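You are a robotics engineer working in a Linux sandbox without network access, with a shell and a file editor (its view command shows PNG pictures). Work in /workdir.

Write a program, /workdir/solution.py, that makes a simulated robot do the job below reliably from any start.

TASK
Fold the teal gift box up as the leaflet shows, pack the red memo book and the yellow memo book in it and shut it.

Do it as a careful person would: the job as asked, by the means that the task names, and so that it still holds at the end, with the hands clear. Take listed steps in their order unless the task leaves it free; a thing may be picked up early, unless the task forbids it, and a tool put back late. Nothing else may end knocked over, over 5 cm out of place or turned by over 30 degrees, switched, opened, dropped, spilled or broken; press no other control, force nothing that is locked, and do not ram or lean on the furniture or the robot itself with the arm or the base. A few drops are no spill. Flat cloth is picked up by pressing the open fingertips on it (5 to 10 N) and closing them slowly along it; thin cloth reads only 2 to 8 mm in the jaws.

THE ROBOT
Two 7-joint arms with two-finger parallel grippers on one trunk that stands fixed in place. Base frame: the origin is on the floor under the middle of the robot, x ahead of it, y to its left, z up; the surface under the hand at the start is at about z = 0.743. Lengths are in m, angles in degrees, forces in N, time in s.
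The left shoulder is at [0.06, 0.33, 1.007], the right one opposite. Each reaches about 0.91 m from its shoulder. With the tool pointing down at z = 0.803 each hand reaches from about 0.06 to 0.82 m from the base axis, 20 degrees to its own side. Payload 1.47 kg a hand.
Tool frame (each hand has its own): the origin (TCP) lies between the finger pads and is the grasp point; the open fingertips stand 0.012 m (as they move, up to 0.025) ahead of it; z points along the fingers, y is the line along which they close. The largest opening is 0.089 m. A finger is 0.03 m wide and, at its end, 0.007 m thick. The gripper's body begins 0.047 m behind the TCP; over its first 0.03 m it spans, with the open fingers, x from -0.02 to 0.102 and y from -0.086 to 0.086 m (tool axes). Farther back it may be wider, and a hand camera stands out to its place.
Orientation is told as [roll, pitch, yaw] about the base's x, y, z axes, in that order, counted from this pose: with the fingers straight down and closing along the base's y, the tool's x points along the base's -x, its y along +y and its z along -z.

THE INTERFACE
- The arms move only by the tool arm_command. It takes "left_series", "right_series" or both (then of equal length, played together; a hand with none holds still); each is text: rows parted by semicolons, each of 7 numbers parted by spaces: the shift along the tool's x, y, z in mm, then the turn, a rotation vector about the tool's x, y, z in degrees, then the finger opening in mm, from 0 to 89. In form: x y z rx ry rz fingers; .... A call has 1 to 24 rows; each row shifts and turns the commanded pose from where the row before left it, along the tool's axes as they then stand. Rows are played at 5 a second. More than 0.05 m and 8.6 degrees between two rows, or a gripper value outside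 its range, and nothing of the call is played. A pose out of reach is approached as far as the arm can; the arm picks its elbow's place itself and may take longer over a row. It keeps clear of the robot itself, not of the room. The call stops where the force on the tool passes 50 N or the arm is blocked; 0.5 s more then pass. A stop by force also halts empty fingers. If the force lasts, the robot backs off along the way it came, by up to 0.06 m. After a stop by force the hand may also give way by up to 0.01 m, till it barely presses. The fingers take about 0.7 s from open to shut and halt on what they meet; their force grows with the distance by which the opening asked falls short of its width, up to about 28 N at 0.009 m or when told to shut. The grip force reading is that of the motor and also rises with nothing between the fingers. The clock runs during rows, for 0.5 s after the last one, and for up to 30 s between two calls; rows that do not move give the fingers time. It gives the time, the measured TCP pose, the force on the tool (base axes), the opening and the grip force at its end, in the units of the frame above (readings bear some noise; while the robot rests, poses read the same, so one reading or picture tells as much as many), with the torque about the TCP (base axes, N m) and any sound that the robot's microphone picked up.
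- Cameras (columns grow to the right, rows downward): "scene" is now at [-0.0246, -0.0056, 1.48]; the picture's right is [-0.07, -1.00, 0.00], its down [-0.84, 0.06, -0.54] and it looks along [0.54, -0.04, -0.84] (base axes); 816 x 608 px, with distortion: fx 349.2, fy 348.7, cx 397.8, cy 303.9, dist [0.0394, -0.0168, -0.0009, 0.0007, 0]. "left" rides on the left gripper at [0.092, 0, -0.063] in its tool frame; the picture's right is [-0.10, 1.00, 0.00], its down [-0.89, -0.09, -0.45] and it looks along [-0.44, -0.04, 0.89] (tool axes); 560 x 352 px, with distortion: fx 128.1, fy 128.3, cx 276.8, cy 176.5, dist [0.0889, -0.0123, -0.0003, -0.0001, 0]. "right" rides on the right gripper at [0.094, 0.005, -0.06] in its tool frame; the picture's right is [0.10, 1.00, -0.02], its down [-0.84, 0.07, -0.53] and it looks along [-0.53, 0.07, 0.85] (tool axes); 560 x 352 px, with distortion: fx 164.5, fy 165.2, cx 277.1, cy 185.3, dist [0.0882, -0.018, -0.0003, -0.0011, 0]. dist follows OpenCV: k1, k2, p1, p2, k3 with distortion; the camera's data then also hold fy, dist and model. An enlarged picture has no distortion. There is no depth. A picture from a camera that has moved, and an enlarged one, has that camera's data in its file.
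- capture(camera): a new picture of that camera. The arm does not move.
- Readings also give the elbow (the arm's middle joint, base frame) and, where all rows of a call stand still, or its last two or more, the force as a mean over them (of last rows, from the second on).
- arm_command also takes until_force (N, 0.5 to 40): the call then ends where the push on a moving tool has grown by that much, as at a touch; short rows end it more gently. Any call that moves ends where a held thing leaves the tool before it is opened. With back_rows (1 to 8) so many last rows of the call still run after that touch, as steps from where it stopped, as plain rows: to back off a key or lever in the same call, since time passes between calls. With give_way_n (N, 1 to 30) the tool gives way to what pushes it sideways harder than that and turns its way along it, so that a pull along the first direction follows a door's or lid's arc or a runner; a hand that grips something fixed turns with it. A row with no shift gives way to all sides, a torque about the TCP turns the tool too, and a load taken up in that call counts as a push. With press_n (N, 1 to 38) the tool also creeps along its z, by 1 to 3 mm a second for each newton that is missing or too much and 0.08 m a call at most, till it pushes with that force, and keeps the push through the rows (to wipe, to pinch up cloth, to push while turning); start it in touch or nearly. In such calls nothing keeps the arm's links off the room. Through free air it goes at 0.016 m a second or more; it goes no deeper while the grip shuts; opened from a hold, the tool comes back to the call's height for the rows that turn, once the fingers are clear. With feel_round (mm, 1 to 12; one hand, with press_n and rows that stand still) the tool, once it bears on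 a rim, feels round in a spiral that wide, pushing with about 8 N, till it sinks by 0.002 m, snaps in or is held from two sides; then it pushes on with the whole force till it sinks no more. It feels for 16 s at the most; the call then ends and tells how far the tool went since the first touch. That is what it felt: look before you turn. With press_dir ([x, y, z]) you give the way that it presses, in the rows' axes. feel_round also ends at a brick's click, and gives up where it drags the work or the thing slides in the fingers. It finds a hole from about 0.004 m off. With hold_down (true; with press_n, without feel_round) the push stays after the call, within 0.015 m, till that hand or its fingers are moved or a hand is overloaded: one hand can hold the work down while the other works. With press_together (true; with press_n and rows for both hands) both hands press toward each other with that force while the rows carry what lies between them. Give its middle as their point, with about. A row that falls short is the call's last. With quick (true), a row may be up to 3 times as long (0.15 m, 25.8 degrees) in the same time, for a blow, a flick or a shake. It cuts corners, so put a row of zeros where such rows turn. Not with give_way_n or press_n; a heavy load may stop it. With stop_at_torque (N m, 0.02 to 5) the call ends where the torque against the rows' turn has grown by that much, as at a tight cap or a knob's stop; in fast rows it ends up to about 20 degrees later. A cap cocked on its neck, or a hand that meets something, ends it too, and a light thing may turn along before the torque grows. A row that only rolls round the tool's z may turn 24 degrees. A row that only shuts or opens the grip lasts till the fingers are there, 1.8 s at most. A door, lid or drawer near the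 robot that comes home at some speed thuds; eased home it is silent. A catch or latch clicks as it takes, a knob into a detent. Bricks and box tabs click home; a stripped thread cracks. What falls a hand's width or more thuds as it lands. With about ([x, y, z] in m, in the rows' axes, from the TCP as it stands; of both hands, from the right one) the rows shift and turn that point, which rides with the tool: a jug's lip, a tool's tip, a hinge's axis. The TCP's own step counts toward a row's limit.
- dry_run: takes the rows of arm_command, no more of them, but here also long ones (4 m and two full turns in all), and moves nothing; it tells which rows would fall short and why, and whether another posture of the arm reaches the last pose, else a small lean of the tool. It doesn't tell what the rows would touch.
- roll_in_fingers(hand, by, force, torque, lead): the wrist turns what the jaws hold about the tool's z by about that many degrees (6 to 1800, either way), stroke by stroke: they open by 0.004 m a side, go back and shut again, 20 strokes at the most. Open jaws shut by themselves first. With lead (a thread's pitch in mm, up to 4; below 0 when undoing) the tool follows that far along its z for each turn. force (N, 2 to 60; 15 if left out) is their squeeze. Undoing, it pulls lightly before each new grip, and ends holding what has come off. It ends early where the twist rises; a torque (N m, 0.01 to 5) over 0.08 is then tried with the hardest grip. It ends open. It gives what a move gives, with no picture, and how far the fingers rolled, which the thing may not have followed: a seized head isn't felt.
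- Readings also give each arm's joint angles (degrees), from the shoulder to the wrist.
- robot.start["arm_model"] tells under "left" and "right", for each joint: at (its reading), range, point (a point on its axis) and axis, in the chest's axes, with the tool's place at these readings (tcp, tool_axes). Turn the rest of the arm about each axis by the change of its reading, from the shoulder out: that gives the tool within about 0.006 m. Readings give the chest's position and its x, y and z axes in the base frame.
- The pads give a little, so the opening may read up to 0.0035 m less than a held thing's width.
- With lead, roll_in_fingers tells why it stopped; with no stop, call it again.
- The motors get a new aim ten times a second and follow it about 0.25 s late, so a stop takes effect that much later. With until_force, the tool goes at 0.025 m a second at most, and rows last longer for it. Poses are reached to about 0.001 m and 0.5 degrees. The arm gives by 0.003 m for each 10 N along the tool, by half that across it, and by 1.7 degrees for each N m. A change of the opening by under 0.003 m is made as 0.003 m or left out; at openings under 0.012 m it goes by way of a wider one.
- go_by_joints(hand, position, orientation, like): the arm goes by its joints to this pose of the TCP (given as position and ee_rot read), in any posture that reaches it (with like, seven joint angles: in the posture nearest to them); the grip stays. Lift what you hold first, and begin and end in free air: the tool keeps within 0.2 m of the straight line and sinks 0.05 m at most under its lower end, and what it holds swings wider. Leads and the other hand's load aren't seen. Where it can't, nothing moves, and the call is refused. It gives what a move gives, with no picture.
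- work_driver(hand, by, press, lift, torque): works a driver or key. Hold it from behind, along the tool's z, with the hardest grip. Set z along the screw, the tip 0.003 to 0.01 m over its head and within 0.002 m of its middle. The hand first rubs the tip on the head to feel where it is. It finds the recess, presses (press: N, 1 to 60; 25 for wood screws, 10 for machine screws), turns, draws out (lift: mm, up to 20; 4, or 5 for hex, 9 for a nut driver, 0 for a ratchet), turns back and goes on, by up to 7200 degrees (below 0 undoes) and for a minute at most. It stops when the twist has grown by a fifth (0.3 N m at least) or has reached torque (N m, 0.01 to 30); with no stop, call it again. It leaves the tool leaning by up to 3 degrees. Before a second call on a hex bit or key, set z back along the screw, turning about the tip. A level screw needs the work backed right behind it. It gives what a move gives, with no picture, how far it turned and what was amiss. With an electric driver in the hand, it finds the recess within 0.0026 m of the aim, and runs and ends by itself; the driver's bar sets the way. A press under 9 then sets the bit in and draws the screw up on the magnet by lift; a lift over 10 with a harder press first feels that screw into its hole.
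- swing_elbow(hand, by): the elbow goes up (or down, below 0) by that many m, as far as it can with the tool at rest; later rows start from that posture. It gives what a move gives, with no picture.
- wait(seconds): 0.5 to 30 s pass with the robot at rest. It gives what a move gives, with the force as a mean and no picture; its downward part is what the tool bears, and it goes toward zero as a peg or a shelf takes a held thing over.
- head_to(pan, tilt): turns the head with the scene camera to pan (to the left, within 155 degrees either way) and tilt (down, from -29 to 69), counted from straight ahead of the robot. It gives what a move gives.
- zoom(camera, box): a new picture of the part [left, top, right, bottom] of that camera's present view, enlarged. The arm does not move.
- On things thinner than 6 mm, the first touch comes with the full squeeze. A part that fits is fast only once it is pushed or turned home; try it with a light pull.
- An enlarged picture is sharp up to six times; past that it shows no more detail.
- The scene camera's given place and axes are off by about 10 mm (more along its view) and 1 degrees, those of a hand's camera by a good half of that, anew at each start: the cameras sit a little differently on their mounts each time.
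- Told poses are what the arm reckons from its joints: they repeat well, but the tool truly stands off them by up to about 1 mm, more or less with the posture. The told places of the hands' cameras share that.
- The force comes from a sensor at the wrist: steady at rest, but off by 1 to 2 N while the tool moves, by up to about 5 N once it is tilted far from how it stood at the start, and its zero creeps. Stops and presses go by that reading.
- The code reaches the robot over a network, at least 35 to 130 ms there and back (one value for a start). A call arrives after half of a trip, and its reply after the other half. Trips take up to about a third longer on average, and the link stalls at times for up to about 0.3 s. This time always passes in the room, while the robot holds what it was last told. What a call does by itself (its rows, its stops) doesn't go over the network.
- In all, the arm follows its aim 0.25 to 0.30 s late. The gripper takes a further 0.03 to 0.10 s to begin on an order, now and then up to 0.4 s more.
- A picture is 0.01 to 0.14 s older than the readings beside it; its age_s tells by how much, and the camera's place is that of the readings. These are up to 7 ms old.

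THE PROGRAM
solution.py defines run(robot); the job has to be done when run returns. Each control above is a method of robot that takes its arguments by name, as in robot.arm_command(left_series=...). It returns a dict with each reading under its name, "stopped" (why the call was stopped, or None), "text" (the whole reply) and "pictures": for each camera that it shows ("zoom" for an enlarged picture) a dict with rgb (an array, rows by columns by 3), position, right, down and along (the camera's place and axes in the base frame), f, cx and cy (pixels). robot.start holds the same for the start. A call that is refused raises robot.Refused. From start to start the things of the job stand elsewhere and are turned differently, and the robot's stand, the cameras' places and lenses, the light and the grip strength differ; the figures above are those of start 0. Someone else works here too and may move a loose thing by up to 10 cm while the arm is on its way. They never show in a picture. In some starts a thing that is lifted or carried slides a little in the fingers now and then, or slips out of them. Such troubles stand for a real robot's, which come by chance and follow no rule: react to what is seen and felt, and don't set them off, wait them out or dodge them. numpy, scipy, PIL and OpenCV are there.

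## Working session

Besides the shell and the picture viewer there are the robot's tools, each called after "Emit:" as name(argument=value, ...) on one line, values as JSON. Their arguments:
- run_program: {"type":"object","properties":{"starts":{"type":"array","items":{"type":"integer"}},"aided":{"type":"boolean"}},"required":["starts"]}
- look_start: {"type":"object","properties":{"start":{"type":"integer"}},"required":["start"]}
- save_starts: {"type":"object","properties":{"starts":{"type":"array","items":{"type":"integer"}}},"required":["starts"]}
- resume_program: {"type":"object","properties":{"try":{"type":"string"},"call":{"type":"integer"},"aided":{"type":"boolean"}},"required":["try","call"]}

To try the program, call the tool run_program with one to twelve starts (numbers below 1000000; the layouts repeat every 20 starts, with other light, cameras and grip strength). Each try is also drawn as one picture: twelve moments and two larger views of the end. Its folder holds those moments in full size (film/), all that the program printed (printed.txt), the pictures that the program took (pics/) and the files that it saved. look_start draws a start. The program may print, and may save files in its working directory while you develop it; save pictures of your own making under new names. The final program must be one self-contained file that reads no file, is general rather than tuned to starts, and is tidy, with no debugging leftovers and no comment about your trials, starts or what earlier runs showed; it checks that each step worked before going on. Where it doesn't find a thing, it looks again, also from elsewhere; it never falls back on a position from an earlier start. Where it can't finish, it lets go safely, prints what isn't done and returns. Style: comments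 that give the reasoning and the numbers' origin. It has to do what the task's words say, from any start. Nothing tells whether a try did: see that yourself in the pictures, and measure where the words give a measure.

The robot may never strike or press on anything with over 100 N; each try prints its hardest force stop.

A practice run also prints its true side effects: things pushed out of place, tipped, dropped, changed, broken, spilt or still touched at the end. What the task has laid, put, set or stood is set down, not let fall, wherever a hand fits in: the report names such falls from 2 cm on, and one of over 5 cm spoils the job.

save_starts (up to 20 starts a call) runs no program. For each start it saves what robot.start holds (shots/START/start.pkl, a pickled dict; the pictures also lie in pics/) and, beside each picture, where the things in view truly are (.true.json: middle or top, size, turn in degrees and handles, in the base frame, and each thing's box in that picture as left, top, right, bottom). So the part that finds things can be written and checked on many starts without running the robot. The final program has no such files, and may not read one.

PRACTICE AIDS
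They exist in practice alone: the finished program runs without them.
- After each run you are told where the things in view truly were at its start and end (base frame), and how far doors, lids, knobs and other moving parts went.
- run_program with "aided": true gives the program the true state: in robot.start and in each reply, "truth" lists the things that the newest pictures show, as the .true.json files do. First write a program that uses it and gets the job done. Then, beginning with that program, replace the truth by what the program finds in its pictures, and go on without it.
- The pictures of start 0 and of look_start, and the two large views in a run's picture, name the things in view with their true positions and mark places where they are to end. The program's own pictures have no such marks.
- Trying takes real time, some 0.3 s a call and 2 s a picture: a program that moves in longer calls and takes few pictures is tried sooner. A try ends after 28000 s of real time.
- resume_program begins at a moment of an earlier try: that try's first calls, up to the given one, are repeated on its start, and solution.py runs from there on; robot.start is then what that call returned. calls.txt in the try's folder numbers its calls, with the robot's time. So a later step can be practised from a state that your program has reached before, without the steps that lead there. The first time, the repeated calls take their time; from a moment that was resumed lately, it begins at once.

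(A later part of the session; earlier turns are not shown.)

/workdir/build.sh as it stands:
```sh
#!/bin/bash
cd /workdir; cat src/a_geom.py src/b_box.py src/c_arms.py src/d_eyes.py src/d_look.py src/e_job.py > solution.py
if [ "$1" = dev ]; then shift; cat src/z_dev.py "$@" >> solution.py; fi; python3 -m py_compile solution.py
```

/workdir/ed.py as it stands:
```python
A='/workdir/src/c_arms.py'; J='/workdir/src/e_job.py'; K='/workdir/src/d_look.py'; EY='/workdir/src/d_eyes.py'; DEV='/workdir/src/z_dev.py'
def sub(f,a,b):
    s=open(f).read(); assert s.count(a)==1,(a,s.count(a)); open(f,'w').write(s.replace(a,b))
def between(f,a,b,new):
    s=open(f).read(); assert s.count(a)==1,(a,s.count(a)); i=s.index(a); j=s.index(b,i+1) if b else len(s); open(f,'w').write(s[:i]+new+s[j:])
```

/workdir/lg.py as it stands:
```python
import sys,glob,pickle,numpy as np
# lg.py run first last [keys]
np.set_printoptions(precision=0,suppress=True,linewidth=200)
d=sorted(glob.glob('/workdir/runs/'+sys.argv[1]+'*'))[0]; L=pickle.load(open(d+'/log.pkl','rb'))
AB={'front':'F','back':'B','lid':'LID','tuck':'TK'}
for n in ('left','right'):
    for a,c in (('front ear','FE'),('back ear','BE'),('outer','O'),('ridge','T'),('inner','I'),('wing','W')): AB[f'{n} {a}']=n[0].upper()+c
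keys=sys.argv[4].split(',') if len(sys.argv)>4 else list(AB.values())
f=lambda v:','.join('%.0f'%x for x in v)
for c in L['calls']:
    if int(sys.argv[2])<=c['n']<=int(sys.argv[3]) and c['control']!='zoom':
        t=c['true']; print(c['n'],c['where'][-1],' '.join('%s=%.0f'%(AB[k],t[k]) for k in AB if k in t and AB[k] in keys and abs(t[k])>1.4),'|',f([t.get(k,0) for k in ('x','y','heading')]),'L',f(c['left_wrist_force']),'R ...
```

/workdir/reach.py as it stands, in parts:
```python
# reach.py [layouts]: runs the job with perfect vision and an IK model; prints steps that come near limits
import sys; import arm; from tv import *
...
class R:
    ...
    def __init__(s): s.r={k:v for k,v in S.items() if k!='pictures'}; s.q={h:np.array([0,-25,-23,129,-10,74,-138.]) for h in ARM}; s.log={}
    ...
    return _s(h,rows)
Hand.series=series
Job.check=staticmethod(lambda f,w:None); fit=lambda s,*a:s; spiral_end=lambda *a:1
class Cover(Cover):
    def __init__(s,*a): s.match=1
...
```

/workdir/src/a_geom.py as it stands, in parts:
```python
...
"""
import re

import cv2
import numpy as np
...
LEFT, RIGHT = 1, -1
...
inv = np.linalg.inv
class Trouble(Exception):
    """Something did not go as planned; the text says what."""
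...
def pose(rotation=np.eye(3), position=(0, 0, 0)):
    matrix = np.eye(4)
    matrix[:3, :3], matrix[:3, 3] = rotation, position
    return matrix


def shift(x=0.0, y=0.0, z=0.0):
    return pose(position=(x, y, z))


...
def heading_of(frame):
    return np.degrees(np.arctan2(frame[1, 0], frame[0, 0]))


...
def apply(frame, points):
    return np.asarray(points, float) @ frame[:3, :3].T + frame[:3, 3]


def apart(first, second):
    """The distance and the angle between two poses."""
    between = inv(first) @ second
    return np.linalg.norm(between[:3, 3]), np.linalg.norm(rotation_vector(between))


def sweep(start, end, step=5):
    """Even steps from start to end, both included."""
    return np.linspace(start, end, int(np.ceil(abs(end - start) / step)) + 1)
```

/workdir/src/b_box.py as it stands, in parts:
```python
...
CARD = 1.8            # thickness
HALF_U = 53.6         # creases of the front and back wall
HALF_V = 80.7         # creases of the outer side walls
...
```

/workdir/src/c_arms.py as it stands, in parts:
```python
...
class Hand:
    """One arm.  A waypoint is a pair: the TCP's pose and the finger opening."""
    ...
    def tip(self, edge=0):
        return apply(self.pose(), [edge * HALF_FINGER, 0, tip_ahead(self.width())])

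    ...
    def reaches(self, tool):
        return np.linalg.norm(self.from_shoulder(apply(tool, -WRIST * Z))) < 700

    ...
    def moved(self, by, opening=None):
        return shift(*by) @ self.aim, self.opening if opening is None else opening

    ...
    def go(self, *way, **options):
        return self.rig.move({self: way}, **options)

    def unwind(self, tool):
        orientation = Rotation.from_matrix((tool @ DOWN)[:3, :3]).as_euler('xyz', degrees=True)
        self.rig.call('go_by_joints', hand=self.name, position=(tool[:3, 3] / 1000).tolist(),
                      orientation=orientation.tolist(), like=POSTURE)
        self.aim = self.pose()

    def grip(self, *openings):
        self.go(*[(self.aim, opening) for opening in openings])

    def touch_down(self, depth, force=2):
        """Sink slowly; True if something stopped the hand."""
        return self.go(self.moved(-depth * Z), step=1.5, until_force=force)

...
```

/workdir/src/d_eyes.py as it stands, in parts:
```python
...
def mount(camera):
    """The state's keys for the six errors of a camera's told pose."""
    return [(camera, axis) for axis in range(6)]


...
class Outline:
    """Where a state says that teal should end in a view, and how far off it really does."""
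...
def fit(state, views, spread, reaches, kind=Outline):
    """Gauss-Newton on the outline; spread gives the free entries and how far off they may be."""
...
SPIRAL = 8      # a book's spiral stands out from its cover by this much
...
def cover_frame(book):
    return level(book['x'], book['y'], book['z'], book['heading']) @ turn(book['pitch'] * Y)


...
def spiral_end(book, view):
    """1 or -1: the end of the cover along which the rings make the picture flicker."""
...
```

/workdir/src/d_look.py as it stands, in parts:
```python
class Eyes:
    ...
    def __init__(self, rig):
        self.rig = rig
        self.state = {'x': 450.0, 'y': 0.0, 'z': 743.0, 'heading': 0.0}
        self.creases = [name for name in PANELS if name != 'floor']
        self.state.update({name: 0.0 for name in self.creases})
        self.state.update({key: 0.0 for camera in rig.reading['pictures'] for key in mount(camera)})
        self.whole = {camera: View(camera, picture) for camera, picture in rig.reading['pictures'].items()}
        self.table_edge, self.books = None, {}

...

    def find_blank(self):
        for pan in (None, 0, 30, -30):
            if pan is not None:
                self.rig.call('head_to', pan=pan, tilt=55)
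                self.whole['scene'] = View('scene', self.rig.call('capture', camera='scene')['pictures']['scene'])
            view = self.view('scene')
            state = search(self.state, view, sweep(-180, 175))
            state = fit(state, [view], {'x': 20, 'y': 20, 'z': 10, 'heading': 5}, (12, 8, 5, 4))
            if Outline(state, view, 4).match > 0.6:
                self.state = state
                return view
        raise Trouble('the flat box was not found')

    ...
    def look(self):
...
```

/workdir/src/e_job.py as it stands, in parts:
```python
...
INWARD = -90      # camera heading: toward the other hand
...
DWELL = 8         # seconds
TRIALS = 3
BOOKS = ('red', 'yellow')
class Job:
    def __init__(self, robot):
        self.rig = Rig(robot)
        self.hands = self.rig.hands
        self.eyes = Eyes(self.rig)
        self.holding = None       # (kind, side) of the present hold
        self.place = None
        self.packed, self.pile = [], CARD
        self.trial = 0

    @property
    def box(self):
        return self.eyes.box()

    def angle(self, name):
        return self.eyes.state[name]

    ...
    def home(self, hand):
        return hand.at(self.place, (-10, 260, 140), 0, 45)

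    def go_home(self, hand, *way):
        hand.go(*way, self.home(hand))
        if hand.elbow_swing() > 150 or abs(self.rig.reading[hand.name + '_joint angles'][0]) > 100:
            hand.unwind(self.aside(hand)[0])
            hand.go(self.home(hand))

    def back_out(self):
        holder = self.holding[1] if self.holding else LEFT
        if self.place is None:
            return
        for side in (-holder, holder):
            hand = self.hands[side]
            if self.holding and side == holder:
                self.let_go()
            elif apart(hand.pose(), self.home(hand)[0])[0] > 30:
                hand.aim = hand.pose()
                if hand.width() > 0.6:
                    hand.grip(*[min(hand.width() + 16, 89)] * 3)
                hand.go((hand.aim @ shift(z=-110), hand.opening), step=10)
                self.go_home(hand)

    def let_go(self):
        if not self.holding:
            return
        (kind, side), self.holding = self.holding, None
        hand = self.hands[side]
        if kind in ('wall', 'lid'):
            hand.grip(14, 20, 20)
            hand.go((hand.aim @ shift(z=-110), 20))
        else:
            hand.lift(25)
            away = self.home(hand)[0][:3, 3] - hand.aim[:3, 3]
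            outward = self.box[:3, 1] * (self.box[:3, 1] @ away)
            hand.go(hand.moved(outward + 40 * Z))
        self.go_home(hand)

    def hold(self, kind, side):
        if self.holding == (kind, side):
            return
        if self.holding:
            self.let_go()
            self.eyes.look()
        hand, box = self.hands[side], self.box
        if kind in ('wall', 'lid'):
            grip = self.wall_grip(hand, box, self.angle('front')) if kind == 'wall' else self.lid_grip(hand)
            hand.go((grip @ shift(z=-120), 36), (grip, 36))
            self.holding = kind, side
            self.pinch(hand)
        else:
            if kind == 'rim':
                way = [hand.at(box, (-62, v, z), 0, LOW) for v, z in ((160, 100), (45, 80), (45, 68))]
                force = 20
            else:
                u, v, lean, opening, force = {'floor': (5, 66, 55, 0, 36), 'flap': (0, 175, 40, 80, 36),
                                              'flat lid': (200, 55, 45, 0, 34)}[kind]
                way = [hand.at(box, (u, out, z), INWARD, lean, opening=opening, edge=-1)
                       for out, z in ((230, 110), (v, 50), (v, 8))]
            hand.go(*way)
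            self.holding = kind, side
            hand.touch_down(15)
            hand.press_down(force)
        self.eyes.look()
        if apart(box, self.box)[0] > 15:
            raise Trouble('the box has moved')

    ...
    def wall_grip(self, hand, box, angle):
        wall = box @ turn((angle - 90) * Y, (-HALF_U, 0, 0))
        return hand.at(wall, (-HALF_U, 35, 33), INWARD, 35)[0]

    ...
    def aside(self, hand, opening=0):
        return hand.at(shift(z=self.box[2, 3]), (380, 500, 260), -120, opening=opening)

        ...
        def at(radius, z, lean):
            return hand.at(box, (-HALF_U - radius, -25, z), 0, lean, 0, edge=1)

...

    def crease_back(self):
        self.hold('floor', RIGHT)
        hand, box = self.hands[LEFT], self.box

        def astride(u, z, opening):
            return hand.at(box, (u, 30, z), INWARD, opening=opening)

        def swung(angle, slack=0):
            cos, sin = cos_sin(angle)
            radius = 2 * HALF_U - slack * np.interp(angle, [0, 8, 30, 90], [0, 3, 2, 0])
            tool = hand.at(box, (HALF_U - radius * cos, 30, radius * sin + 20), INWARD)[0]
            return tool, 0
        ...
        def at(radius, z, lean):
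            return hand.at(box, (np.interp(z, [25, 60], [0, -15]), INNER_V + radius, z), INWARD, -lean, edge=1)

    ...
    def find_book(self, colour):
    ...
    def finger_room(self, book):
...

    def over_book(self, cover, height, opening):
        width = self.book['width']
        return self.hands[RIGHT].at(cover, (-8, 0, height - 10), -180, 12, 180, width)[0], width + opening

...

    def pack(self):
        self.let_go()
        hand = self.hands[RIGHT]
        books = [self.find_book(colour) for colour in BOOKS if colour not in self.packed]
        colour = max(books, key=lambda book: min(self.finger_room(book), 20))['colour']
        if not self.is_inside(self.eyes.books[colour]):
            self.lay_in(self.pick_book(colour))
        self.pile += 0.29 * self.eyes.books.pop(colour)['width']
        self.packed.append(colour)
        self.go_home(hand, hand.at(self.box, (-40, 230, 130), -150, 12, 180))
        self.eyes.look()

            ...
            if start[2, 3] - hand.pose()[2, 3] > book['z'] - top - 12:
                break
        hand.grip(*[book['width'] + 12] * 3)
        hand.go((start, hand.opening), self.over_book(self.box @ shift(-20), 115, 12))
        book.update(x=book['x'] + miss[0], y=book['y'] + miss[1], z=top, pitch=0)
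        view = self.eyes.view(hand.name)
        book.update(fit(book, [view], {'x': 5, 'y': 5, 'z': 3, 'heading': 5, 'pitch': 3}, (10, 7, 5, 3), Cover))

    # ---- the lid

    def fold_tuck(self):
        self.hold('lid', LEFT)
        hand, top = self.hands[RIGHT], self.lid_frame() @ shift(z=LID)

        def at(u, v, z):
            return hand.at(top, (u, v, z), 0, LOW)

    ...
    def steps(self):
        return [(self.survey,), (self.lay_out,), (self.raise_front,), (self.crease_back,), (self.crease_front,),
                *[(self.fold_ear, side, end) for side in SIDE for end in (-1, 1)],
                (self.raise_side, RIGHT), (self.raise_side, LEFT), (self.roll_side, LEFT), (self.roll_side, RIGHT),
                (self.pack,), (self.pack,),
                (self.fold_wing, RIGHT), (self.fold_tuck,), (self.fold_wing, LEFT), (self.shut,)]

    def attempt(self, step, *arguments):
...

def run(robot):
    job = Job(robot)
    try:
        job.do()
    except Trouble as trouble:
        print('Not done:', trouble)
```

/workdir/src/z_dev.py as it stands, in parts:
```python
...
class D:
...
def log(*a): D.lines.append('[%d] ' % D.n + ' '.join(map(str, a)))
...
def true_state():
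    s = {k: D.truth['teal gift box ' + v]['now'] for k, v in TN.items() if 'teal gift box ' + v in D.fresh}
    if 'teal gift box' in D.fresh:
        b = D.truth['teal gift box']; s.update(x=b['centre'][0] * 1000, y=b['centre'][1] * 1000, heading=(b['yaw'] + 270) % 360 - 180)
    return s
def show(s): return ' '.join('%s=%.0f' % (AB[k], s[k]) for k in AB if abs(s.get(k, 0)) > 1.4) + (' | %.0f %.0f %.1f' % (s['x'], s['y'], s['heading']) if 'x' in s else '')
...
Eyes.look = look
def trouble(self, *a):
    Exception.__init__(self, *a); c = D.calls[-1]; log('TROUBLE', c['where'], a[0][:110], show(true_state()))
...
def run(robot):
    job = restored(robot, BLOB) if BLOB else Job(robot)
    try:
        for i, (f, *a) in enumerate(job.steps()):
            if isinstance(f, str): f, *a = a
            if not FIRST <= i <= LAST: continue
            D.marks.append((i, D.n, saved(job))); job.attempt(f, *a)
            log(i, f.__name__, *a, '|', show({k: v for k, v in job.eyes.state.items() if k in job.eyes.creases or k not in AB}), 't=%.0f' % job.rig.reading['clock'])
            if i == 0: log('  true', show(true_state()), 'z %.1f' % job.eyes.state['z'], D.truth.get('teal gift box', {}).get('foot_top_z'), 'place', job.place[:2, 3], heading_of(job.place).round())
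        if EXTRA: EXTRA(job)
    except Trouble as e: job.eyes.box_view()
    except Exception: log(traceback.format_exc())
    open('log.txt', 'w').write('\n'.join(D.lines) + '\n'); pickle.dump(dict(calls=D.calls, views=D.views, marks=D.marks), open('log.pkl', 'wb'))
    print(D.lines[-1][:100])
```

Emit:
resume_program(try="068_start1", call=279, aided=true)

```text
start 1: the program ran to its end; ended at 780 s after 16 calls; force stops 0; side effects: none; picture: runs/070_start1/film.png
truly, at the start (base frame, m): teal gift box middle [0.309, 0.206, 0.748], turned -83.0 degrees; red memo book middle [0.508, -0.054, 0.763], turned -58.0 degrees; teal gift box inside top [0.313, 0.206, 0.749], turned -83.0 degrees; yellow memo book middle [0.513, -0.189, 0.763], turned 14.0 degrees; stock board middle [0.498, -0.135, 0.751], turned 0.0 degrees; teal gift box back wall middle [0.39, 0.215, 0.748], turned to -0.0 degrees (shut 90.0, open 0.0); teal gift box left back ear middle [0.376, 0.316, 0.748], turned to 0.0 degrees (shut 90.0, open 0.0); teal gift box right inner wall middle [0.329, 0.036, 0.748], turned to 0.0 degrees (shut 90.0, open 0.0); teal gift box lid middle [0.47, 0.225, 0.748], turned to -0.0 degrees (shut 90.0, open 0.0); teal gift box left lid wing middle [0.461, 0.318, 0.748], turned to 0.0 degrees (shut 90.0, open 0.0); teal gift box left outer wall middle [0.296, 0.315, 0.748], turned to -0.0 degrees (shut 90.0, open 0.0); teal gift box left wall top middle [0.292, 0.345, 0.748], turned to 0.0 degrees (shut 90.0, open 0.0); teal gift box right wall top middle [0.325, 0.066, 0.748], turned to 0.0 degrees (shut 90.0, open 0.0); teal gift box right back ear middle [0.4, 0.114, 0.748], turned to 0.0 degrees (shut 90.0, open 0.0);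 teal gift box left inner wall middle [0.289, 0.375, 0.748], turned to 0.0 degrees (shut 90.0, open 0.0); teal gift box right lid wing middle [0.483, 0.132, 0.748], turned to 0.0 degrees (shut 90.0, open 0.0)
truly, at the end (base frame, m): teal gift box middle [0.397, 0.164, 0.748], turned -94.0 degrees; yellow memo book middle [0.405, 0.162, 0.772], turned 86.0 degrees; stock board middle [0.498, -0.135, 0.751], turned 0.0 degrees; teal gift box right wall top middle [0.391, 0.085, 0.805], turned to 90.9 degrees (shut 90.0, open 0.0); teal gift box left wall top middle [0.402, 0.242, 0.805], turned to 94.7 degrees (shut 90.0, open 0.0); teal gift box right outer wall middle [0.391, 0.083, 0.776], turned to 89.6 degrees (shut 90.0, open 0.0); teal gift box right inner wall middle [0.391, 0.088, 0.777], turned to 89.0 degrees (shut 90.0, open 0.0); teal gift box right front ear middle [0.361, 0.087, 0.775], turned to 89.5 degrees (shut 90.0, open 0.0); teal gift box right lid wing middle [0.392, 0.096, 0.782], turned to 102.5 degrees (shut 90.0, open 0.0); teal gift box left front ear middle [0.372, 0.244, 0.775], turned to 89.5 degrees (shut 90.0, open 0.0); teal gift box left outer wall middle [0.402, 0.245, 0.776], turned to 89.6 degrees (shut 90.0, open 0.0); teal gift box left inner wall middle [0.402, 0.24, 0.776], turned to 85.1 degrees (shut 90.0, open 0.0); teal gift box left lid wing middle [0.401, 0.234, 0.781], turned to 96.1 degrees (shut 90.0, open 0.0); teal gift box lid middle [0.397, 0.164, 0.803], turned to 91.5 degrees (shut 90.0, open 0.0); teal gift box back wall middle [0.45, 0.16, 0.776], turned to 90.8 degrees (shut 90.0, open 0.0); teal gift box tuck flap middle [0.345, 0.167, 0.775], turned to 88.1 degrees (shut 90.0, open 0.0)
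truly, parts that move: teal gift box back wall turns from 90 (shut) to 0 (open) degrees: -0 at the start, -0 to 91.3 on the way, 90.8 at the end; teal gift box left back ear turns from 90 (shut) to 0 (open) degrees: 0 at the start, 0 to 0 on the way, 0 at the end; teal gift box right inner wall turns from 90 (shut) to 0 (open) degrees: 0 at the start, 0 to 89.1 on the way, 89 at the end; teal gift box lid turns from 90 (shut) to 0 (open) degrees: -0 at the start, -1.4 to 91.5 on the way, 91.5 at the end; teal gift box left lid wing turns from 90 (shut) to 0 (open) degrees: 0 at the start, 0 to 96.1 on the way, 96.1 at the end; teal gift box left outer wall turns from 90 (shut) to 0 (open) degrees: -0 at the start, -0 to 89.6 on the way, 89.6 at the end; teal gift box left wall top turns from 90 (shut) to 0 (open) degrees: 0 at the start, 0 to 94.7 on the way, 94.7 at the end; teal gift box right wall top turns from 90 (shut) to 0 (open) degrees: 0 at the start, 0 to 91 on the way, 90.9 at the end
[295] 18 shut | LID=92 TK=85 LW=96 RW=102 | 396 164 -3.9 t=780
```

```bash
cd /workdir; cat runs/070_start1/log.txt; python3 lg.py 070 280 310 F,B,LID,TK,w | cut -d' ' -f1,3-
```

```text
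[295] 18 shut | LID=92 TK=85 LW=96 RW=102 | 396 164 -3.9 t=780
280 F=91 B=89 TK=48 | 397,164,-4 L -1,0,0 R -0,0,18 w 39.6 0.0  
281 F=91 B=91 LID=37 TK=113 | 397,164,-4 L -1,0,1 R -1,-1,20 w 39.6 0.0  
282 F=91 B=90 LID=41 TK=114 | 397,164,-4 L -2,1,3 R -1,-0,20 w 40.4 0.0  
283 F=91 B=89 LID=68 TK=114 | 397,164,-4 L -2,0,2 R -1,-1,20 w 40.4 0.0  
284 F=91 LID=66 TK=110 | 397,164,-4 L 1,-0,2 R -2,-0,20 w 70.5 0.0  
285 F=90 LID=67 TK=104 | 397,164,-4 L 1,-0,1 R 0,3,2 w 69.9 0.0  
286 F=90 LID=67 TK=104 | 397,164,-4 L 0,0,0 R 0,3,2 w 69.9 0.0  
287 F=90 LID=67 TK=104 | 397,164,-4 L -0,-0,1 R 0,3,2 w 69.9 0.0  
288 F=90 LID=87 TK=92 | 397,164,-4 L -0,-0,1 R 0,2,2 w 69.9 0.0  
289 F=90 LID=87 TK=92 | 397,164,-4 L -0,0,1 R 0,2,2 w 69.9 0.0  
290 F=90 LID=87 TK=92 | 397,164,-4 L -0,0,0 R 0,3,2 w 69.6 0.0  
291 F=90 LID=87 TK=92 | 397,164,-4 L 0,0,-0 R 0,2,2 w 0.0 0.0  
292 F=90 LID=92 TK=88 | 397,164,-4 L -2,1,7 R 0,3,3 w 0.0 0.0  
293 F=90 LID=92 TK=88 | 397,164,-4 L -2,1,7 R 0,2,3 w 0.0 0.0  
294 LID=92 | 397,164,-4 L 1,0,0 R 0,3,2 w 0.0 0.0  
```

```bash
cd /workdir && python3 - <<'E'
from ed import *
between(J,'    def back_out(self):','    def let_go','''    def back_out(self):
        if self.place is None:
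            return
        holder = self.holding[1] if self.holding else LEFT
        for hand in self.hands[-holder], self.hands[holder]:
            if self.holding and hand.side == holder:
                self.let_go()
            elif apart(hand.pose(), self.home(hand)[0])[0] > 30:
                hand.aim = hand.pose()
                if hand.side == RIGHT and self.has_book():
                    self.set_book_back()
                if hand.width() > 0.6:
                    hand.grip(*[min(hand.width() + 16, 89)] * 3)
                with suppress(Trouble):
                    hand.go((hand.aim @ shift(z=-110), hand.opening), step=10)
                try:
                    self.go_home(hand)
                except Trouble:
                    hand.unwind(self.aside(hand)[0])
                    self.go_home(hand)

''')
sub(J,'''        if self.holding:
            self.let_go()
            self.eyes.look()
        hand, box''','''        if self.holding:
            self.let_go()
            self.check_unmoved()
        hand, box''')
sub(J,'''        self.eyes.look()
        if apart(box, self.box)[0] > 15:
            raise Trouble('the box has moved')
''','''        self.check_unmoved()

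    def check_unmoved(self):
        before = self.box
        self.eyes.look()
        self.check(apart(before, self.box)[0] < 15, 'the box has moved')
''')
sub(J,"return hand.at(wall, (-HALF_U, 35, 33), INWARD, 35)[0]","return hand.at(wall, (-HALF_U, 38, 39) if self.packed else (-HALF_U, 35, 33), INWARD, 35)[0]")
sub(J,"        self.packed, self.pile = [], CARD\n","        self.packed, self.pile = [], CARD\n        self.book = self.taken_from = None\n")
sub(J,'''    def crease_back(self):
''','''    def crease_back(self):
        if self.angle('back') > 55:
            return
''')
between(J,'    def over_book(self','    # ---- the lid','''    def over_book(self, cover, height, opening, lean=12):
        width = self.book['width']
        return self.hands[RIGHT].at(cover, (-8, 0, height - 10), -180, lean, 180, width)[0], width + opening

    def has_book(self):
        return self.taken_from is not None and abs(self.hands[RIGHT].width() - self.book['width']) < 5

    def is_inside(self, book):
        return np.all(np.abs(apply(inv(self.box), cover_frame(book)[:3, 3])[:2]) < (HALF_U, HALF_V))

    def pick_book(self, book):
        hand = self.hands[RIGHT]
        for _ in range(4):
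            least = heading_of(self.box) - 90 if self.is_inside(book) else -170
            self.book = book = {**book, 'heading': (book['heading'] - least) % 180 + least}
            lean = next((lean for lean in sweep(12, -4, 2)
                         if hand.reaches(self.over_book(cover_frame(book), 130, 0, lean)[0])), -6)
            views = []
            for height in (130, 45):
                hand.go(self.over_book(cover_frame(book), height, 16, lean))
                views.append(self.eyes.view(hand.name))
            spread = {'x': 6, 'y': 6, 'z': 5, 'heading': 5, 'length': 4, 'width': 3}
            book = fit(book, views, spread, (10, 7, 5, 3), Cover)
            if min(Cover(book, view, 4).match for view in views) > 0.55:
                break
            hand.go(hand.moved(85 * Z))
            book = self.find_book(book['colour'])
        else:
            raise Trouble(f'the {book["colour"]} book cannot be made out from close by')
        self.book, cover = book, cover_frame(book)
        book['spiral'] = spiral_end(book, views[0])
        opening = np.clip(2 * (self.finger_room(book) - 13), 7, 16)
        hand.go(self.over_book(cover, 18, opening, lean))
        hand.go(self.over_book(cover, 0, opening, lean), step=3, until_force=4)
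        self.check(hand.tip()[2] < book['z'] - 5, 'a finger came down on something')
        hand.grip(*[book['width'] - 8] * 4)
        self.taken_from = hand.pose()

    def set_book_back(self):
        hand = self.hands[RIGHT]
        high = max(self.taken_from[2, 3] + 90 - hand.aim[2, 3], 0)
        hand.go(hand.moved(high * Z), *[(shift(z=z) @ self.taken_from, hand.opening) for z in (90, 15)])
        hand.touch_down(18, 3)

    def carry(self, *way, **options):
        self.hands[RIGHT].go(*way, **options)
        self.check(self.has_book(), 'the book is not in the fingers')

    def lay_in(self):
        hand, book = self.hands[RIGHT], self.book
        self.carry(hand.moved(25 * Z), step=8)
        self.carry(self.over_book(self.box @ shift(-30, -230), 52, -8))
        self.eyes.look()
        top = self.pile + 0.29 * book['width']
        bed = shift(2.5 - book['spiral'] * SPIRAL / 2)
        self.carry(*[self.over_book(self.box @ shift(-20, v), z, -8) for v, z in ((-150, 55), (-120, 92), (0, 92))],
                   self.over_book(self.box @ bed, 86, -8))
        view, cover = self.eyes.view(hand.name), hand.pose() @ inv(self.taken_from) @ cover_frame(book)
        book.update(zip('xyz', cover[:3, 3]), heading=heading_of(cover), pitch=-np.degrees(cover[2, 0]))
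        book.update(fit(book, [view], {'x': 5, 'y': 2, 'z': 3, 'heading': 1, 'pitch': 5}, (10, 7, 5, 3), Cover))
        self.eyes.state = fit(self.eyes.state, [view], {'x': 3, 'y': 3, 'heading': 2}, (10, 6, 3, 2))
        self.check(Outline(self.eyes.state, view, 2).match > 0.4, 'the box is not under the book')
        miss = ((self.box @ bed)[:3, 3] - cover_frame(book)[:3, 3]) * (1, 1, 0)
        start = shift(*miss) @ hand.aim
        for along in (0, -3, 3, -6, 6):
            self.carry((shift(*along * self.box[:3, 0]) @ start, hand.opening))
            hand.go(hand.moved((top - 6 - book['z']) * Z), step=3, until_force=3)
            if start[2, 3] - hand.pose()[2, 3] > book['z'] - top - 12 - 0.7 * abs(book['pitch']):
                break
        else:
            raise Trouble('the book does not go down into the box')
        self.taken_from = None
        hand.grip(*[book['width'] + 12] * 3)
        hand.go((start, hand.opening), self.over_book(self.box @ shift(-20), 115, 12))
        book.update(x=book['x'] + miss[0], y=book['y'] + miss[1], z=top, pitch=0)
        view = self.eyes.view(hand.name)
        book.update(fit(book, [view], {'x': 5, 'y': 5, 'z': 3, 'heading': 5}, (10, 7, 5, 3), Cover))
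        self.check(Cover(book, view, 4).match > 0.25, 'the book does not lie where it was put')
        self.pile = top

    def pack(self):
        self.let_go()
        hand, self.taken_from = self.hands[RIGHT], None
        books = [self.find_book(colour) for colour in BOOKS if colour not in self.packed]
        self.pick_book(max(books, key=lambda book: (self.is_inside(book), min(self.finger_room(book), 20))))
        self.lay_in()
        self.packed.append(self.eyes.books.pop(self.book['colour'])['colour'])
        self.go_home(hand, hand.at(self.box, (-40, 230, 130), -150, 12, 180))

''')
sub(J,'''    def pack(self):
        self.let_go()''','''    def pack(self, count):
        if len(self.packed) == count:
            return
        self.let_go()''')
sub(J,"(self.pack,), (self.pack,),","(self.pack, 1), (self.pack, 2),")
sub(J,"TRIALS = 3","TRIALS = 4")
between(J,'def run(robot):',None,'''def run(robot):
    job = Job(robot)
    steps = job.steps()
    try:
        while steps:
            job.attempt(*steps[0])
            del steps[0]
    except Trouble as trouble:
        with suppress(Trouble):
            job.back_out()
        left = dict.fromkeys(step.__name__.replace('_', ' ') for step, *_ in steps)
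        print(f'Stopped because {trouble}. Not done: {", ".join(left)}.')
''')
sub('src/a_geom.py',"import re\n","import re\nfrom contextlib import suppress\n")
sub(K,'''        self.state.update({key: 0.0 for camera in rig.reading['pictures'] for key in mount(camera)})
''','')
sub(K,'''    def find_blank(self):
''','''    def find_blank(self):
        self.state.update({key: 0.0 for camera in self.whole for key in mount(camera)})
''')
sub(DEV,'''def trouble(self''','''_check = Job.check
def check(fine, why):
    f = sys._getframe(1); L = f.f_locals
    if 'under the book' in why or 'where it was put' in why or 'came down' in why:
        b = L['book']; t = D.truth.get(b['colour'] + ' memo book'); v = L.get('view') or L['views'][-1]
        log('  book', why[:16], 'match %.2f %.2f' % (Cover(b, v, 4).match, Outline(L['self'].eyes.state, v, 2).match), 'err', apply(cover_frame(b), (b['spiral'] * 4, 0, -8)) - np.array(t['centre']) * 1000, 'pitch %.0f/%.0f' % (b['pitch'], t['tilt']), 'w %.1f/%.0f' % (b['width'], t['size'][0] * 1000), L.get('lean', ''))
    _check(fine, why)
Job.check = staticmethod(check)
def trouble(self''')
sub(DEV,"        if EXTRA: EXTRA(job)\n","        if EXTRA: EXTRA(job)\n        log('END', show(true_state()))\n")
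sub('reach.py',"Hand.series=series","Hand.series=series; Hand.elbow_swing=lambda s:0; Job.has_book=lambda s:True; S['right_joint angles']=[0]*7\nclass Outline:\n    def __init__(s,*a): s.match=1")
E
python3 reach.py 10 15 18 19 && ./build.sh dev
```

```text
  trouble the book does not go down into the box
  trouble the book does not go down into the box
10 419,139,2 > 419,120,2 |
  trouble the book does not go down into the box
  trouble the book does not go down into the box
15 509,200,6 > 444,193,6 > 452,120,6 |
  trouble the book does not go down into the box
  trouble the book does not go down into the box
18 582,225,-2 > 517,227,-2 > 514,127,-2 > 514,123,-2 |
  trouble the book does not go down into the box
  trouble the book does not go down into the box
19 557,276,-0 > 492,277,-0 > 492,180,-0 > 492,174,-0 |
```

```bash
cd /workdir && python3 - <<'E'
from ed import *
sub(J,"top = self.pile + 0.29 * book['width']","top = self.box[2, 3] + self.pile + 0.29 * book['width']")
sub(J,"self.pile = top\n","self.pile = top - self.box[2, 3]\n")
E
python3 reach.py 15 && ./build.sh dev
```

```text
15 509,200,6 > 444,193,6 > 452,120,6 |
```

Emit:
run_program(starts=[4,19,15,5], aided=true)

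```text
start 4: the program ran to its end; ended at 251 s after 103 calls; force stops 0; side effects: gift box front is still touched; picture: runs/071_start4/film.png
truly, at the start (base frame, m): teal gift box middle [0.353, 0.274, 0.747], turned -71.0 degrees; red memo book middle [0.455, 0.006, 0.763], turned -43.0 degrees; teal gift box inside top [0.357, 0.275, 0.748], turned -71.0 degrees; yellow memo book middle [0.508, -0.121, 0.763], turned -162.0 degrees; stock board middle [0.49, -0.072, 0.75], turned -155.0 degrees; teal gift box right inner wall middle [0.408, 0.112, 0.747], turned to 0.0 degrees (shut 90.0, open 0.0); teal gift box lid middle [0.508, 0.326, 0.747], turned to -0.0 degrees (shut 90.0, open 0.0); teal gift box left lid wing middle [0.479, 0.415, 0.747], turned to 0.0 degrees (shut 90.0, open 0.0); teal gift box back wall middle [0.431, 0.3, 0.747], turned to -0.0 degrees (shut 90.0, open 0.0); teal gift box left back ear middle [0.397, 0.396, 0.747], turned to 0.0 degrees (shut 90.0, open 0.0); teal gift box right wall top middle [0.398, 0.141, 0.747], turned to 0.0 degrees (shut 90.0, open 0.0); teal gift box tuck flap middle [0.581, 0.35, 0.747], turned to -0.0 degrees (shut 90.0, open 0.0); teal gift box right lid wing middle [0.539, 0.237, 0.747], turned to 0.0 degrees (shut 90.0, open 0.0); teal gift box left outer wall middle [0.318, 0.377, 0.747], turned to -0.0 degrees (shut 90.0, open 0.0); teal gift box right back ear middle [0.462, 0.203, 0.747], turned to 0.0 degrees (shut 90.0, open 0.0); teal gift box right outer wall middle [0.388, 0.17, 0.747], turned to -0.0 degrees (shut 90.0, open 0.0)
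truly, at the end (base frame, m): teal gift box middle [0.401, 0.372, 0.747], turned -86.0 degrees; red memo book middle [0.455, 0.006, 0.763], turned -43.0 degrees; teal gift box inside top [0.405, 0.373, 0.748], turned -86.0 degrees; yellow memo book middle [0.508, -0.121, 0.763], turned -162.0 degrees; teal gift box front wall middle [0.348, 0.369, 0.775], turned to 90.1 degrees (shut 90.0, open 0.0); teal gift box left front ear middle [0.341, 0.471, 0.774], turned to -0.4 degrees (shut 90.0, open 0.0); teal gift box right lid wing middle [0.571, 0.289, 0.747], turned to 0.0 degrees (shut 90.0, open 0.0); teal gift box left outer wall middle [0.394, 0.482, 0.747], turned to 0.1 degrees (shut 90.0, open 0.0); teal gift box lid middle [0.564, 0.383, 0.747], turned to 0.1 degrees (shut 90.0, open 0.0); teal gift box tuck flap middle [0.641, 0.387, 0.747], turned to -0.0 degrees (shut 90.0, open 0.0); teal gift box left wall top middle [0.392, 0.512, 0.747], turned to 0.0 degrees (shut 90.0, open 0.0); teal gift box right front ear middle [0.354, 0.267, 0.774], turned to -0.3 degrees (shut 90.0, open 0.0); teal gift box right back ear middle [0.488, 0.276, 0.747], turned to 0.1 degrees (shut 90.0, open 0.0); teal gift box back wall middle [0.483, 0.378, 0.747], turned to -0.0 degrees (shut 90.0, open 0.0); teal gift box right outer wall middle [0.408, 0.263, 0.747], turned to 0.2 degrees (shut 90.0, open 0.0); teal gift box left inner wall middle [0.39, 0.543, 0.747], turned to 0.2 degrees (shut 90.0, open 0.0)
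truly, parts that move: teal gift box right inner wall turns from 90 (shut) to 0 (open) degrees: 0 at the start, -0.1 to 0.2 on the way, -0.1 at the end; teal gift box lid turns from 90 (shut) to 0 (open) degrees: -0 at the start, -0.2 to 0.1 on the way, 0.1 at the end; teal gift box left lid wing turns from 90 (shut) to 0 (open) degrees: 0 at the start, 0 to 0.1 on the way, 0 at the end; teal gift box back wall turns from 90 (shut) to 0 (open) degrees: -0 at the start, -0 to 0.6 on the way, -0 at the end; teal gift box left back ear turns from 90 (shut) to 0 (open) degrees: 0 at the start, 0 to 0.1 on the way, 0 at the end; teal gift box right wall top turns from 90 (shut) to 0 (open) degrees: 0 at the start, -0.2 to 0.1 on the way, -0.2 at the end; teal gift box tuck flap turns from 90 (shut) to 0 (open) degrees: -0 at the start, -0 to -0 on the way, -0 at the end; teal gift box right lid wing turns from 90 (shut) to 0 (open) degrees: 0 at the start, 0 to 0 on the way, 0 at the end
[102] TROUBLE ['crease_back:953', 'hold:787'] the arm stopped: out of reach F=90 | 401 372 4.0

start 19: the program ran to its end; ended at 722 s after 274 calls; force stops 0; side effects: none; picture: runs/071_start19/film.png
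truly, at the start (base frame, m): teal gift box middle [0.562, 0.19, 0.746], turned -71.0 degrees; red memo book middle [0.592, -0.061, 0.763], turned -163.0 degrees; teal gift box inside top [0.566, 0.191, 0.747], turned -71.0 degrees; yellow memo book middle [0.607, -0.19, 0.763], turned -158.0 degrees; stock board middle [0.592, -0.141, 0.75], turned 11.0 degrees; teal gift box left front ear middle [0.453, 0.26, 0.746], turned to -0.0 degrees (shut 90.0, open 0.0); teal gift box left outer wall middle [0.527, 0.293, 0.746], turned to -0.0 degrees (shut 90.0, open 0.0); teal gift box right front ear middle [0.519, 0.067, 0.746], turned to -0.0 degrees (shut 90.0, open 0.0); teal gift box left wall top middle [0.517, 0.323, 0.746], turned to 0.0 degrees (shut 90.0, open 0.0); teal gift box front wall middle [0.485, 0.163, 0.746], turned to 0.0 degrees (shut 90.0, open 0.0); teal gift box left inner wall middle [0.507, 0.351, 0.746], turned to 0.0 degrees (shut 90.0, open 0.0); teal gift box right inner wall middle [0.617, 0.028, 0.746], turned to 0.0 degrees (shut 90.0, open 0.0); teal gift box left back ear middle [0.605, 0.312, 0.746], turned to 0.0 degrees (shut 90.0, open 0.0); teal gift box right wall top middle [0.607, 0.057, 0.746], turned to 0.0 degrees (shut 90.0, open 0.0); teal gift box back wall middle [0.64, 0.216, 0.746], turned to -0.0 degrees (shut 90.0, open 0.0); teal gift box right outer wall middle [0.597, 0.086, 0.746], turned to -0.0 degrees (shut 90.0, open 0.0)
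truly, at the end (base frame, m): teal gift box middle [0.495, 0.198, 0.746], turned -89.0 degrees; red memo book middle [0.499, 0.195, 0.755], turned -88.0 degrees; teal gift box inside top [0.499, 0.198, 0.747], turned -89.0 degrees; yellow memo book middle [0.498, 0.197, 0.771], turned -88.0 degrees; stock board middle [0.592, -0.141, 0.75], turned 10.0 degrees; teal gift box left wall top middle [0.493, 0.277, 0.803], turned to 88.2 degrees (shut 90.0, open 0.0); teal gift box left outer wall middle [0.493, 0.279, 0.775], turned to 89.5 degrees (shut 90.0, open 0.0); teal gift box left inner wall middle [0.493, 0.274, 0.775], turned to 91.1 degrees (shut 90.0, open 0.0); teal gift box left front ear middle [0.463, 0.276, 0.773], turned to 89.5 degrees (shut 90.0, open 0.0); teal gift box left back ear middle [0.523, 0.277, 0.772], turned to 89.5 degrees (shut 90.0, open 0.0); teal gift box left lid wing middle [0.493, 0.266, 0.78], turned to 102.4 degrees (shut 90.0, open 0.0); teal gift box right wall top middle [0.497, 0.119, 0.803], turned to 89.9 degrees (shut 90.0, open 0.0); teal gift box right outer wall middle [0.497, 0.117, 0.775], turned to 89.6 degrees (shut 90.0, open 0.0); teal gift box right front ear middle [0.467, 0.119, 0.773], turned to 89.5 degrees (shut 90.0, open 0.0); teal gift box right inner wall middle [0.497, 0.122, 0.775], turned to 90.2 degrees (shut 90.0, open 0.0); teal gift box right back ear middle [0.527, 0.12, 0.772], turned to 89.5 degrees (shut 90.0, open 0.0)
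truly, parts that move: teal gift box left front ear turns from 90 (shut) to 0 (open) degrees: -0 at the start, -9.7 to 140.9 on the way, 89.5 at the end; teal gift box left outer wall turns from 90 (shut) to 0 (open) degrees: -0 at the start, -1.3 to 94.7 on the way, 89.5 at the end; teal gift box right front ear turns from 90 (shut) to 0 (open) degrees: -0 at the start, -9.7 to 143 on the way, 89.5 at the end; teal gift box left wall top turns from 90 (shut) to 0 (open) degrees: 0 at the start, -0.5 to 89.3 on the way, 88.2 at the end; teal gift box front wall turns from 90 (shut) to 0 (open) degrees: 0 at the start, -56 to 145.8 on the way, 89.7 at the end; teal gift box left inner wall turns from 90 (shut) to 0 (open) degrees: 0 at the start, 0 to 103.2 on the way, 91.1 at the end; teal gift box right inner wall turns from 90 (shut) to 0 (open) degrees: 0 at the start, -1.3 to 105.6 on the way, 90.2 at the end; teal gift box left back ear turns from 90 (shut) to 0 (open) degrees: 0 at the start, -0.1 to 139.8 on the way, 89.5 at the end
[274] END LFE=90 LBE=90 LO=90 LT=88 LI=91 LW=102 RFE=90 RBE=90 RO=90 RT=90 RI=90 | 495 198 1.0

start 15: the program ran to its end; ended at 766 s after 286 calls; force stops 0; side effects: none; picture: runs/071_start15/film.png
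truly, at the start (base frame, m): teal gift box middle [0.577, 0.183, 0.747], turned -69.0 degrees; red memo book middle [0.643, -0.09, 0.764], turned -140.0 degrees; teal gift box inside top [0.581, 0.184, 0.748], turned -69.0 degrees; yellow memo book middle [0.72, -0.192, 0.764], turned 114.0 degrees; teal gift box left front ear middle [0.465, 0.249, 0.747], turned to -0.0 degrees (shut 90.0, open 0.0); teal gift box left outer wall middle [0.538, 0.285, 0.747], turned to -0.0 degrees (shut 90.0, open 0.0); teal gift box left wall top middle [0.526, 0.314, 0.747], turned to 0.0 degrees (shut 90.0, open 0.0); teal gift box left inner wall middle [0.516, 0.342, 0.747], turned to 0.0 degrees (shut 90.0, open 0.0); teal gift box front wall middle [0.501, 0.154, 0.747], turned to 0.0 degrees (shut 90.0, open 0.0); teal gift box left back ear middle [0.615, 0.307, 0.747], turned to 0.0 degrees (shut 90.0, open 0.0); teal gift box back wall middle [0.654, 0.213, 0.747], turned to -0.0 degrees (shut 90.0, open 0.0); teal gift box right front ear middle [0.539, 0.059, 0.747], turned to -0.0 degrees (shut 90.0, open 0.0); teal gift box left lid wing middle [0.697, 0.33, 0.747], turned to 0.0 degrees (shut 90.0, open 0.0); teal gift box right outer wall middle [0.616, 0.081, 0.747], turned to -0.0 degrees (shut 90.0, open 0.0); teal gift box lid middle [0.729, 0.242, 0.747], turned to -0.0 degrees (shut 90.0, open 0.0); teal gift box right wall top middle [0.628, 0.052, 0.747], turned to 0.0 degrees (shut 90.0, open 0.0)
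truly, at the end (base frame, m): teal gift box middle [0.449, 0.121, 0.747], turned -78.0 degrees; red memo book middle [0.453, 0.124, 0.757], turned -77.0 degrees; teal gift box inside top [0.453, 0.122, 0.748], turned -78.0 degrees; yellow memo book middle [0.454, 0.12, 0.773], turned -78.0 degrees; teal gift box left wall top middle [0.433, 0.198, 0.804], turned to 94.5 degrees (shut 90.0, open 0.0); teal gift box right wall top middle [0.466, 0.044, 0.804], turned to 89.9 degrees (shut 90.0, open 0.0); teal gift box left outer wall middle [0.433, 0.2, 0.776], turned to 89.6 degrees (shut 90.0, open 0.0); teal gift box left back ear middle [0.462, 0.204, 0.774], turned to 89.5 degrees (shut 90.0, open 0.0); teal gift box left inner wall middle [0.434, 0.195, 0.776], turned to 85.3 degrees (shut 90.0, open 0.0); teal gift box right outer wall middle [0.466, 0.042, 0.776], turned to 89.6 degrees (shut 90.0, open 0.0); teal gift box right front ear middle [0.436, 0.038, 0.774], turned to 89.5 degrees (shut 90.0, open 0.0); teal gift box left front ear middle [0.404, 0.192, 0.774], turned to 89.5 degrees (shut 90.0, open 0.0); teal gift box right inner wall middle [0.465, 0.046, 0.776], turned to 90.1 degrees (shut 90.0, open 0.0); teal gift box left lid wing middle [0.435, 0.187, 0.781], turned to 102.4 degrees (shut 90.0, open 0.0); teal gift box right lid wing middle [0.463, 0.054, 0.781], turned to 102.5 degrees (shut 90.0, open 0.0); teal gift box right back ear middle [0.495, 0.05, 0.774], turned to 89.5 degrees (shut 90.0, open 0.0)
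truly, parts that move: teal gift box left front ear turns from 90 (shut) to 0 (open) degrees: -0 at the start, -10.8 to 141.8 on the way, 89.5 at the end; teal gift box left outer wall turns from 90 (shut) to 0 (open) degrees: -0 at the start, -2.6 to 94.1 on the way, 89.6 at the end; teal gift box left wall top turns from 90 (shut) to 0 (open) degrees: 0 at the start, -0.5 to 101.3 on the way, 94.5 at the end; teal gift box left inner wall turns from 90 (shut) to 0 (open) degrees: 0 at the start, 0 to 97 on the way, 85.3 at the end; teal gift box front wall turns from 90 (shut) to 0 (open) degrees: 0 at the start, -57.2 to 146.3 on the way, 89.4 at the end; teal gift box left back ear turns from 90 (shut) to 0 (open) degrees: 0 at the start, 0 to 141 on the way, 89.5 at the end; teal gift box back wall turns from 90 (shut) to 0 (open) degrees: -0 at the start, -0 to 142.6 on the way, 90.3 at the end; teal gift box right front ear turns from 90 (shut) to 0 (open) degrees: -0 at the start, -10.8 to 141.8 on the way, 89.5 at the end
[286] END LFE=90 LBE=90 LO=90 LT=94 LI=85 LW=102 RFE=90 RBE=90 RO=90 RT=90 RI=90 RW=102 | 449 121 12

start 5: the program ran to its end; ended at 736 s after 278 calls; force stops 0; side effects: memo board was pushed out of place; picture: runs/071_start5/film.png
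truly, at the start (base frame, m): teal gift box middle [0.396, 0.057, 0.746], turned -112.0 degrees; red memo book middle [0.535, -0.161, 0.763], turned 20.0 degrees; teal gift box inside top [0.4, 0.056, 0.747], turned -112.0 degrees; yellow memo book middle [0.489, -0.253, 0.762], turned 35.0 degrees; teal gift box left outer wall middle [0.437, 0.159, 0.746], turned to -0.0 degrees (shut 90.0, open 0.0); teal gift box left wall top middle [0.448, 0.188, 0.746], turned to 0.0 degrees (shut 90.0, open 0.0); teal gift box left back ear middle [0.508, 0.122, 0.746], turned to -0.0 degrees (shut 90.0, open 0.0); teal gift box left inner wall middle [0.46, 0.216, 0.746], turned to 0.0 degrees (shut 90.0, open 0.0); teal gift box left front ear middle [0.359, 0.182, 0.746], turned to 0.0 degrees (shut 90.0, open 0.0); stock board middle [0.52, -0.193, 0.75], turned -29.0 degrees; teal gift box back wall middle [0.472, 0.027, 0.746], turned to -0.0 degrees (shut 90.0, open 0.0); teal gift box front wall middle [0.32, 0.088, 0.746], turned to 0.0 degrees (shut 90.0, open 0.0); teal gift box left lid wing middle [0.583, 0.083, 0.746], turned to -0.0 degrees (shut 90.0, open 0.0); teal gift box lid middle [0.547, -0.004, 0.746], turned to -0.1 degrees (shut 90.0, open 0.0); teal gift box right outer wall middle [0.355, -0.044, 0.746], turned to -0.0 degrees (shut 90.0, open 0.0); teal gift box right back ear middle [0.432, -0.067, 0.746], turned to -0.0 degrees (shut 90.0, open 0.0)
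truly, at the end (base frame, m): teal gift box middle [0.428, 0.116, 0.746], turned -97.0 degrees; red memo book middle [0.43, 0.113, 0.755], turned 84.0 degrees; teal gift box inside top [0.432, 0.115, 0.747], turned -97.0 degrees; yellow memo book middle [0.432, 0.115, 0.771], turned 84.0 degrees; stock board middle [0.558, -0.124, 0.749], turned -43.0 degrees; teal gift box left wall top middle [0.437, 0.194, 0.803], turned to 89.9 degrees (shut 90.0, open 0.0); teal gift box right wall top middle [0.419, 0.037, 0.803], turned to 91.5 degrees (shut 90.0, open 0.0); teal gift box left front ear middle [0.407, 0.197, 0.773], turned to 89.5 degrees (shut 90.0, open 0.0); teal gift box left outer wall middle [0.438, 0.196, 0.775], turned to 89.5 degrees (shut 90.0, open 0.0); teal gift box right outer wall middle [0.418, 0.035, 0.775], turned to 89.6 degrees (shut 90.0, open 0.0); teal gift box right back ear middle [0.448, 0.034, 0.773], turned to 89.5 degrees (shut 90.0, open 0.0); teal gift box left inner wall middle [0.437, 0.191, 0.775], turned to 89.3 degrees (shut 90.0, open 0.0); teal gift box right inner wall middle [0.419, 0.04, 0.775], turned to 88.4 degrees (shut 90.0, open 0.0); teal gift box left lid wing middle [0.436, 0.185, 0.78], turned to 98.6 degrees (shut 90.0, open 0.0); teal gift box right front ear middle [0.388, 0.041, 0.773], turned to 89.5 degrees (shut 90.0, open 0.0); teal gift box right lid wing middle [0.419, 0.048, 0.78], turned to 102.4 degrees (shut 90.0, open 0.0)
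truly, parts that move: teal gift box left outer wall turns from 90 (shut) to 0 (open) degrees: -0 at the start, -2.1 to 93.4 on the way, 89.5 at the end; teal gift box left wall top turns from 90 (shut) to 0 (open) degrees: 0 at the start, -0.5 to 91.2 on the way, 89.9 at the end; teal gift box left back ear turns from 90 (shut) to 0 (open) degrees: -0 at the start, -0 to 138.3 on the way, 89.5 at the end; teal gift box left inner wall turns from 90 (shut) to 0 (open) degrees: 0 at the start, 0 to 101.6 on the way, 89.3 at the end; teal gift box left front ear turns from 90 (shut) to 0 (open) degrees: 0 at the start, -10.8 to 140.4 on the way, 89.5 at the end; teal gift box back wall turns from 90 (shut) to 0 (open) degrees: -0 at the start, -0 to 142.3 on the way, 90.7 at the end; teal gift box front wall turns from 90 (shut) to 0 (open) degrees: 0 at the start, -57.3 to 146.3 on the way, 89.5 at the end; teal gift box left lid wing turns from 90 (shut) to 0 (open) degrees: -0 at the start, -1.7 to 166.4 on the way, 98.6 at the end
[278] END LFE=90 LO=90 LT=90 LI=89 LW=99 RFE=90 RBE=90 RO=90 RT=92 RI=88 RW=102 | 428 116 -7.0
```

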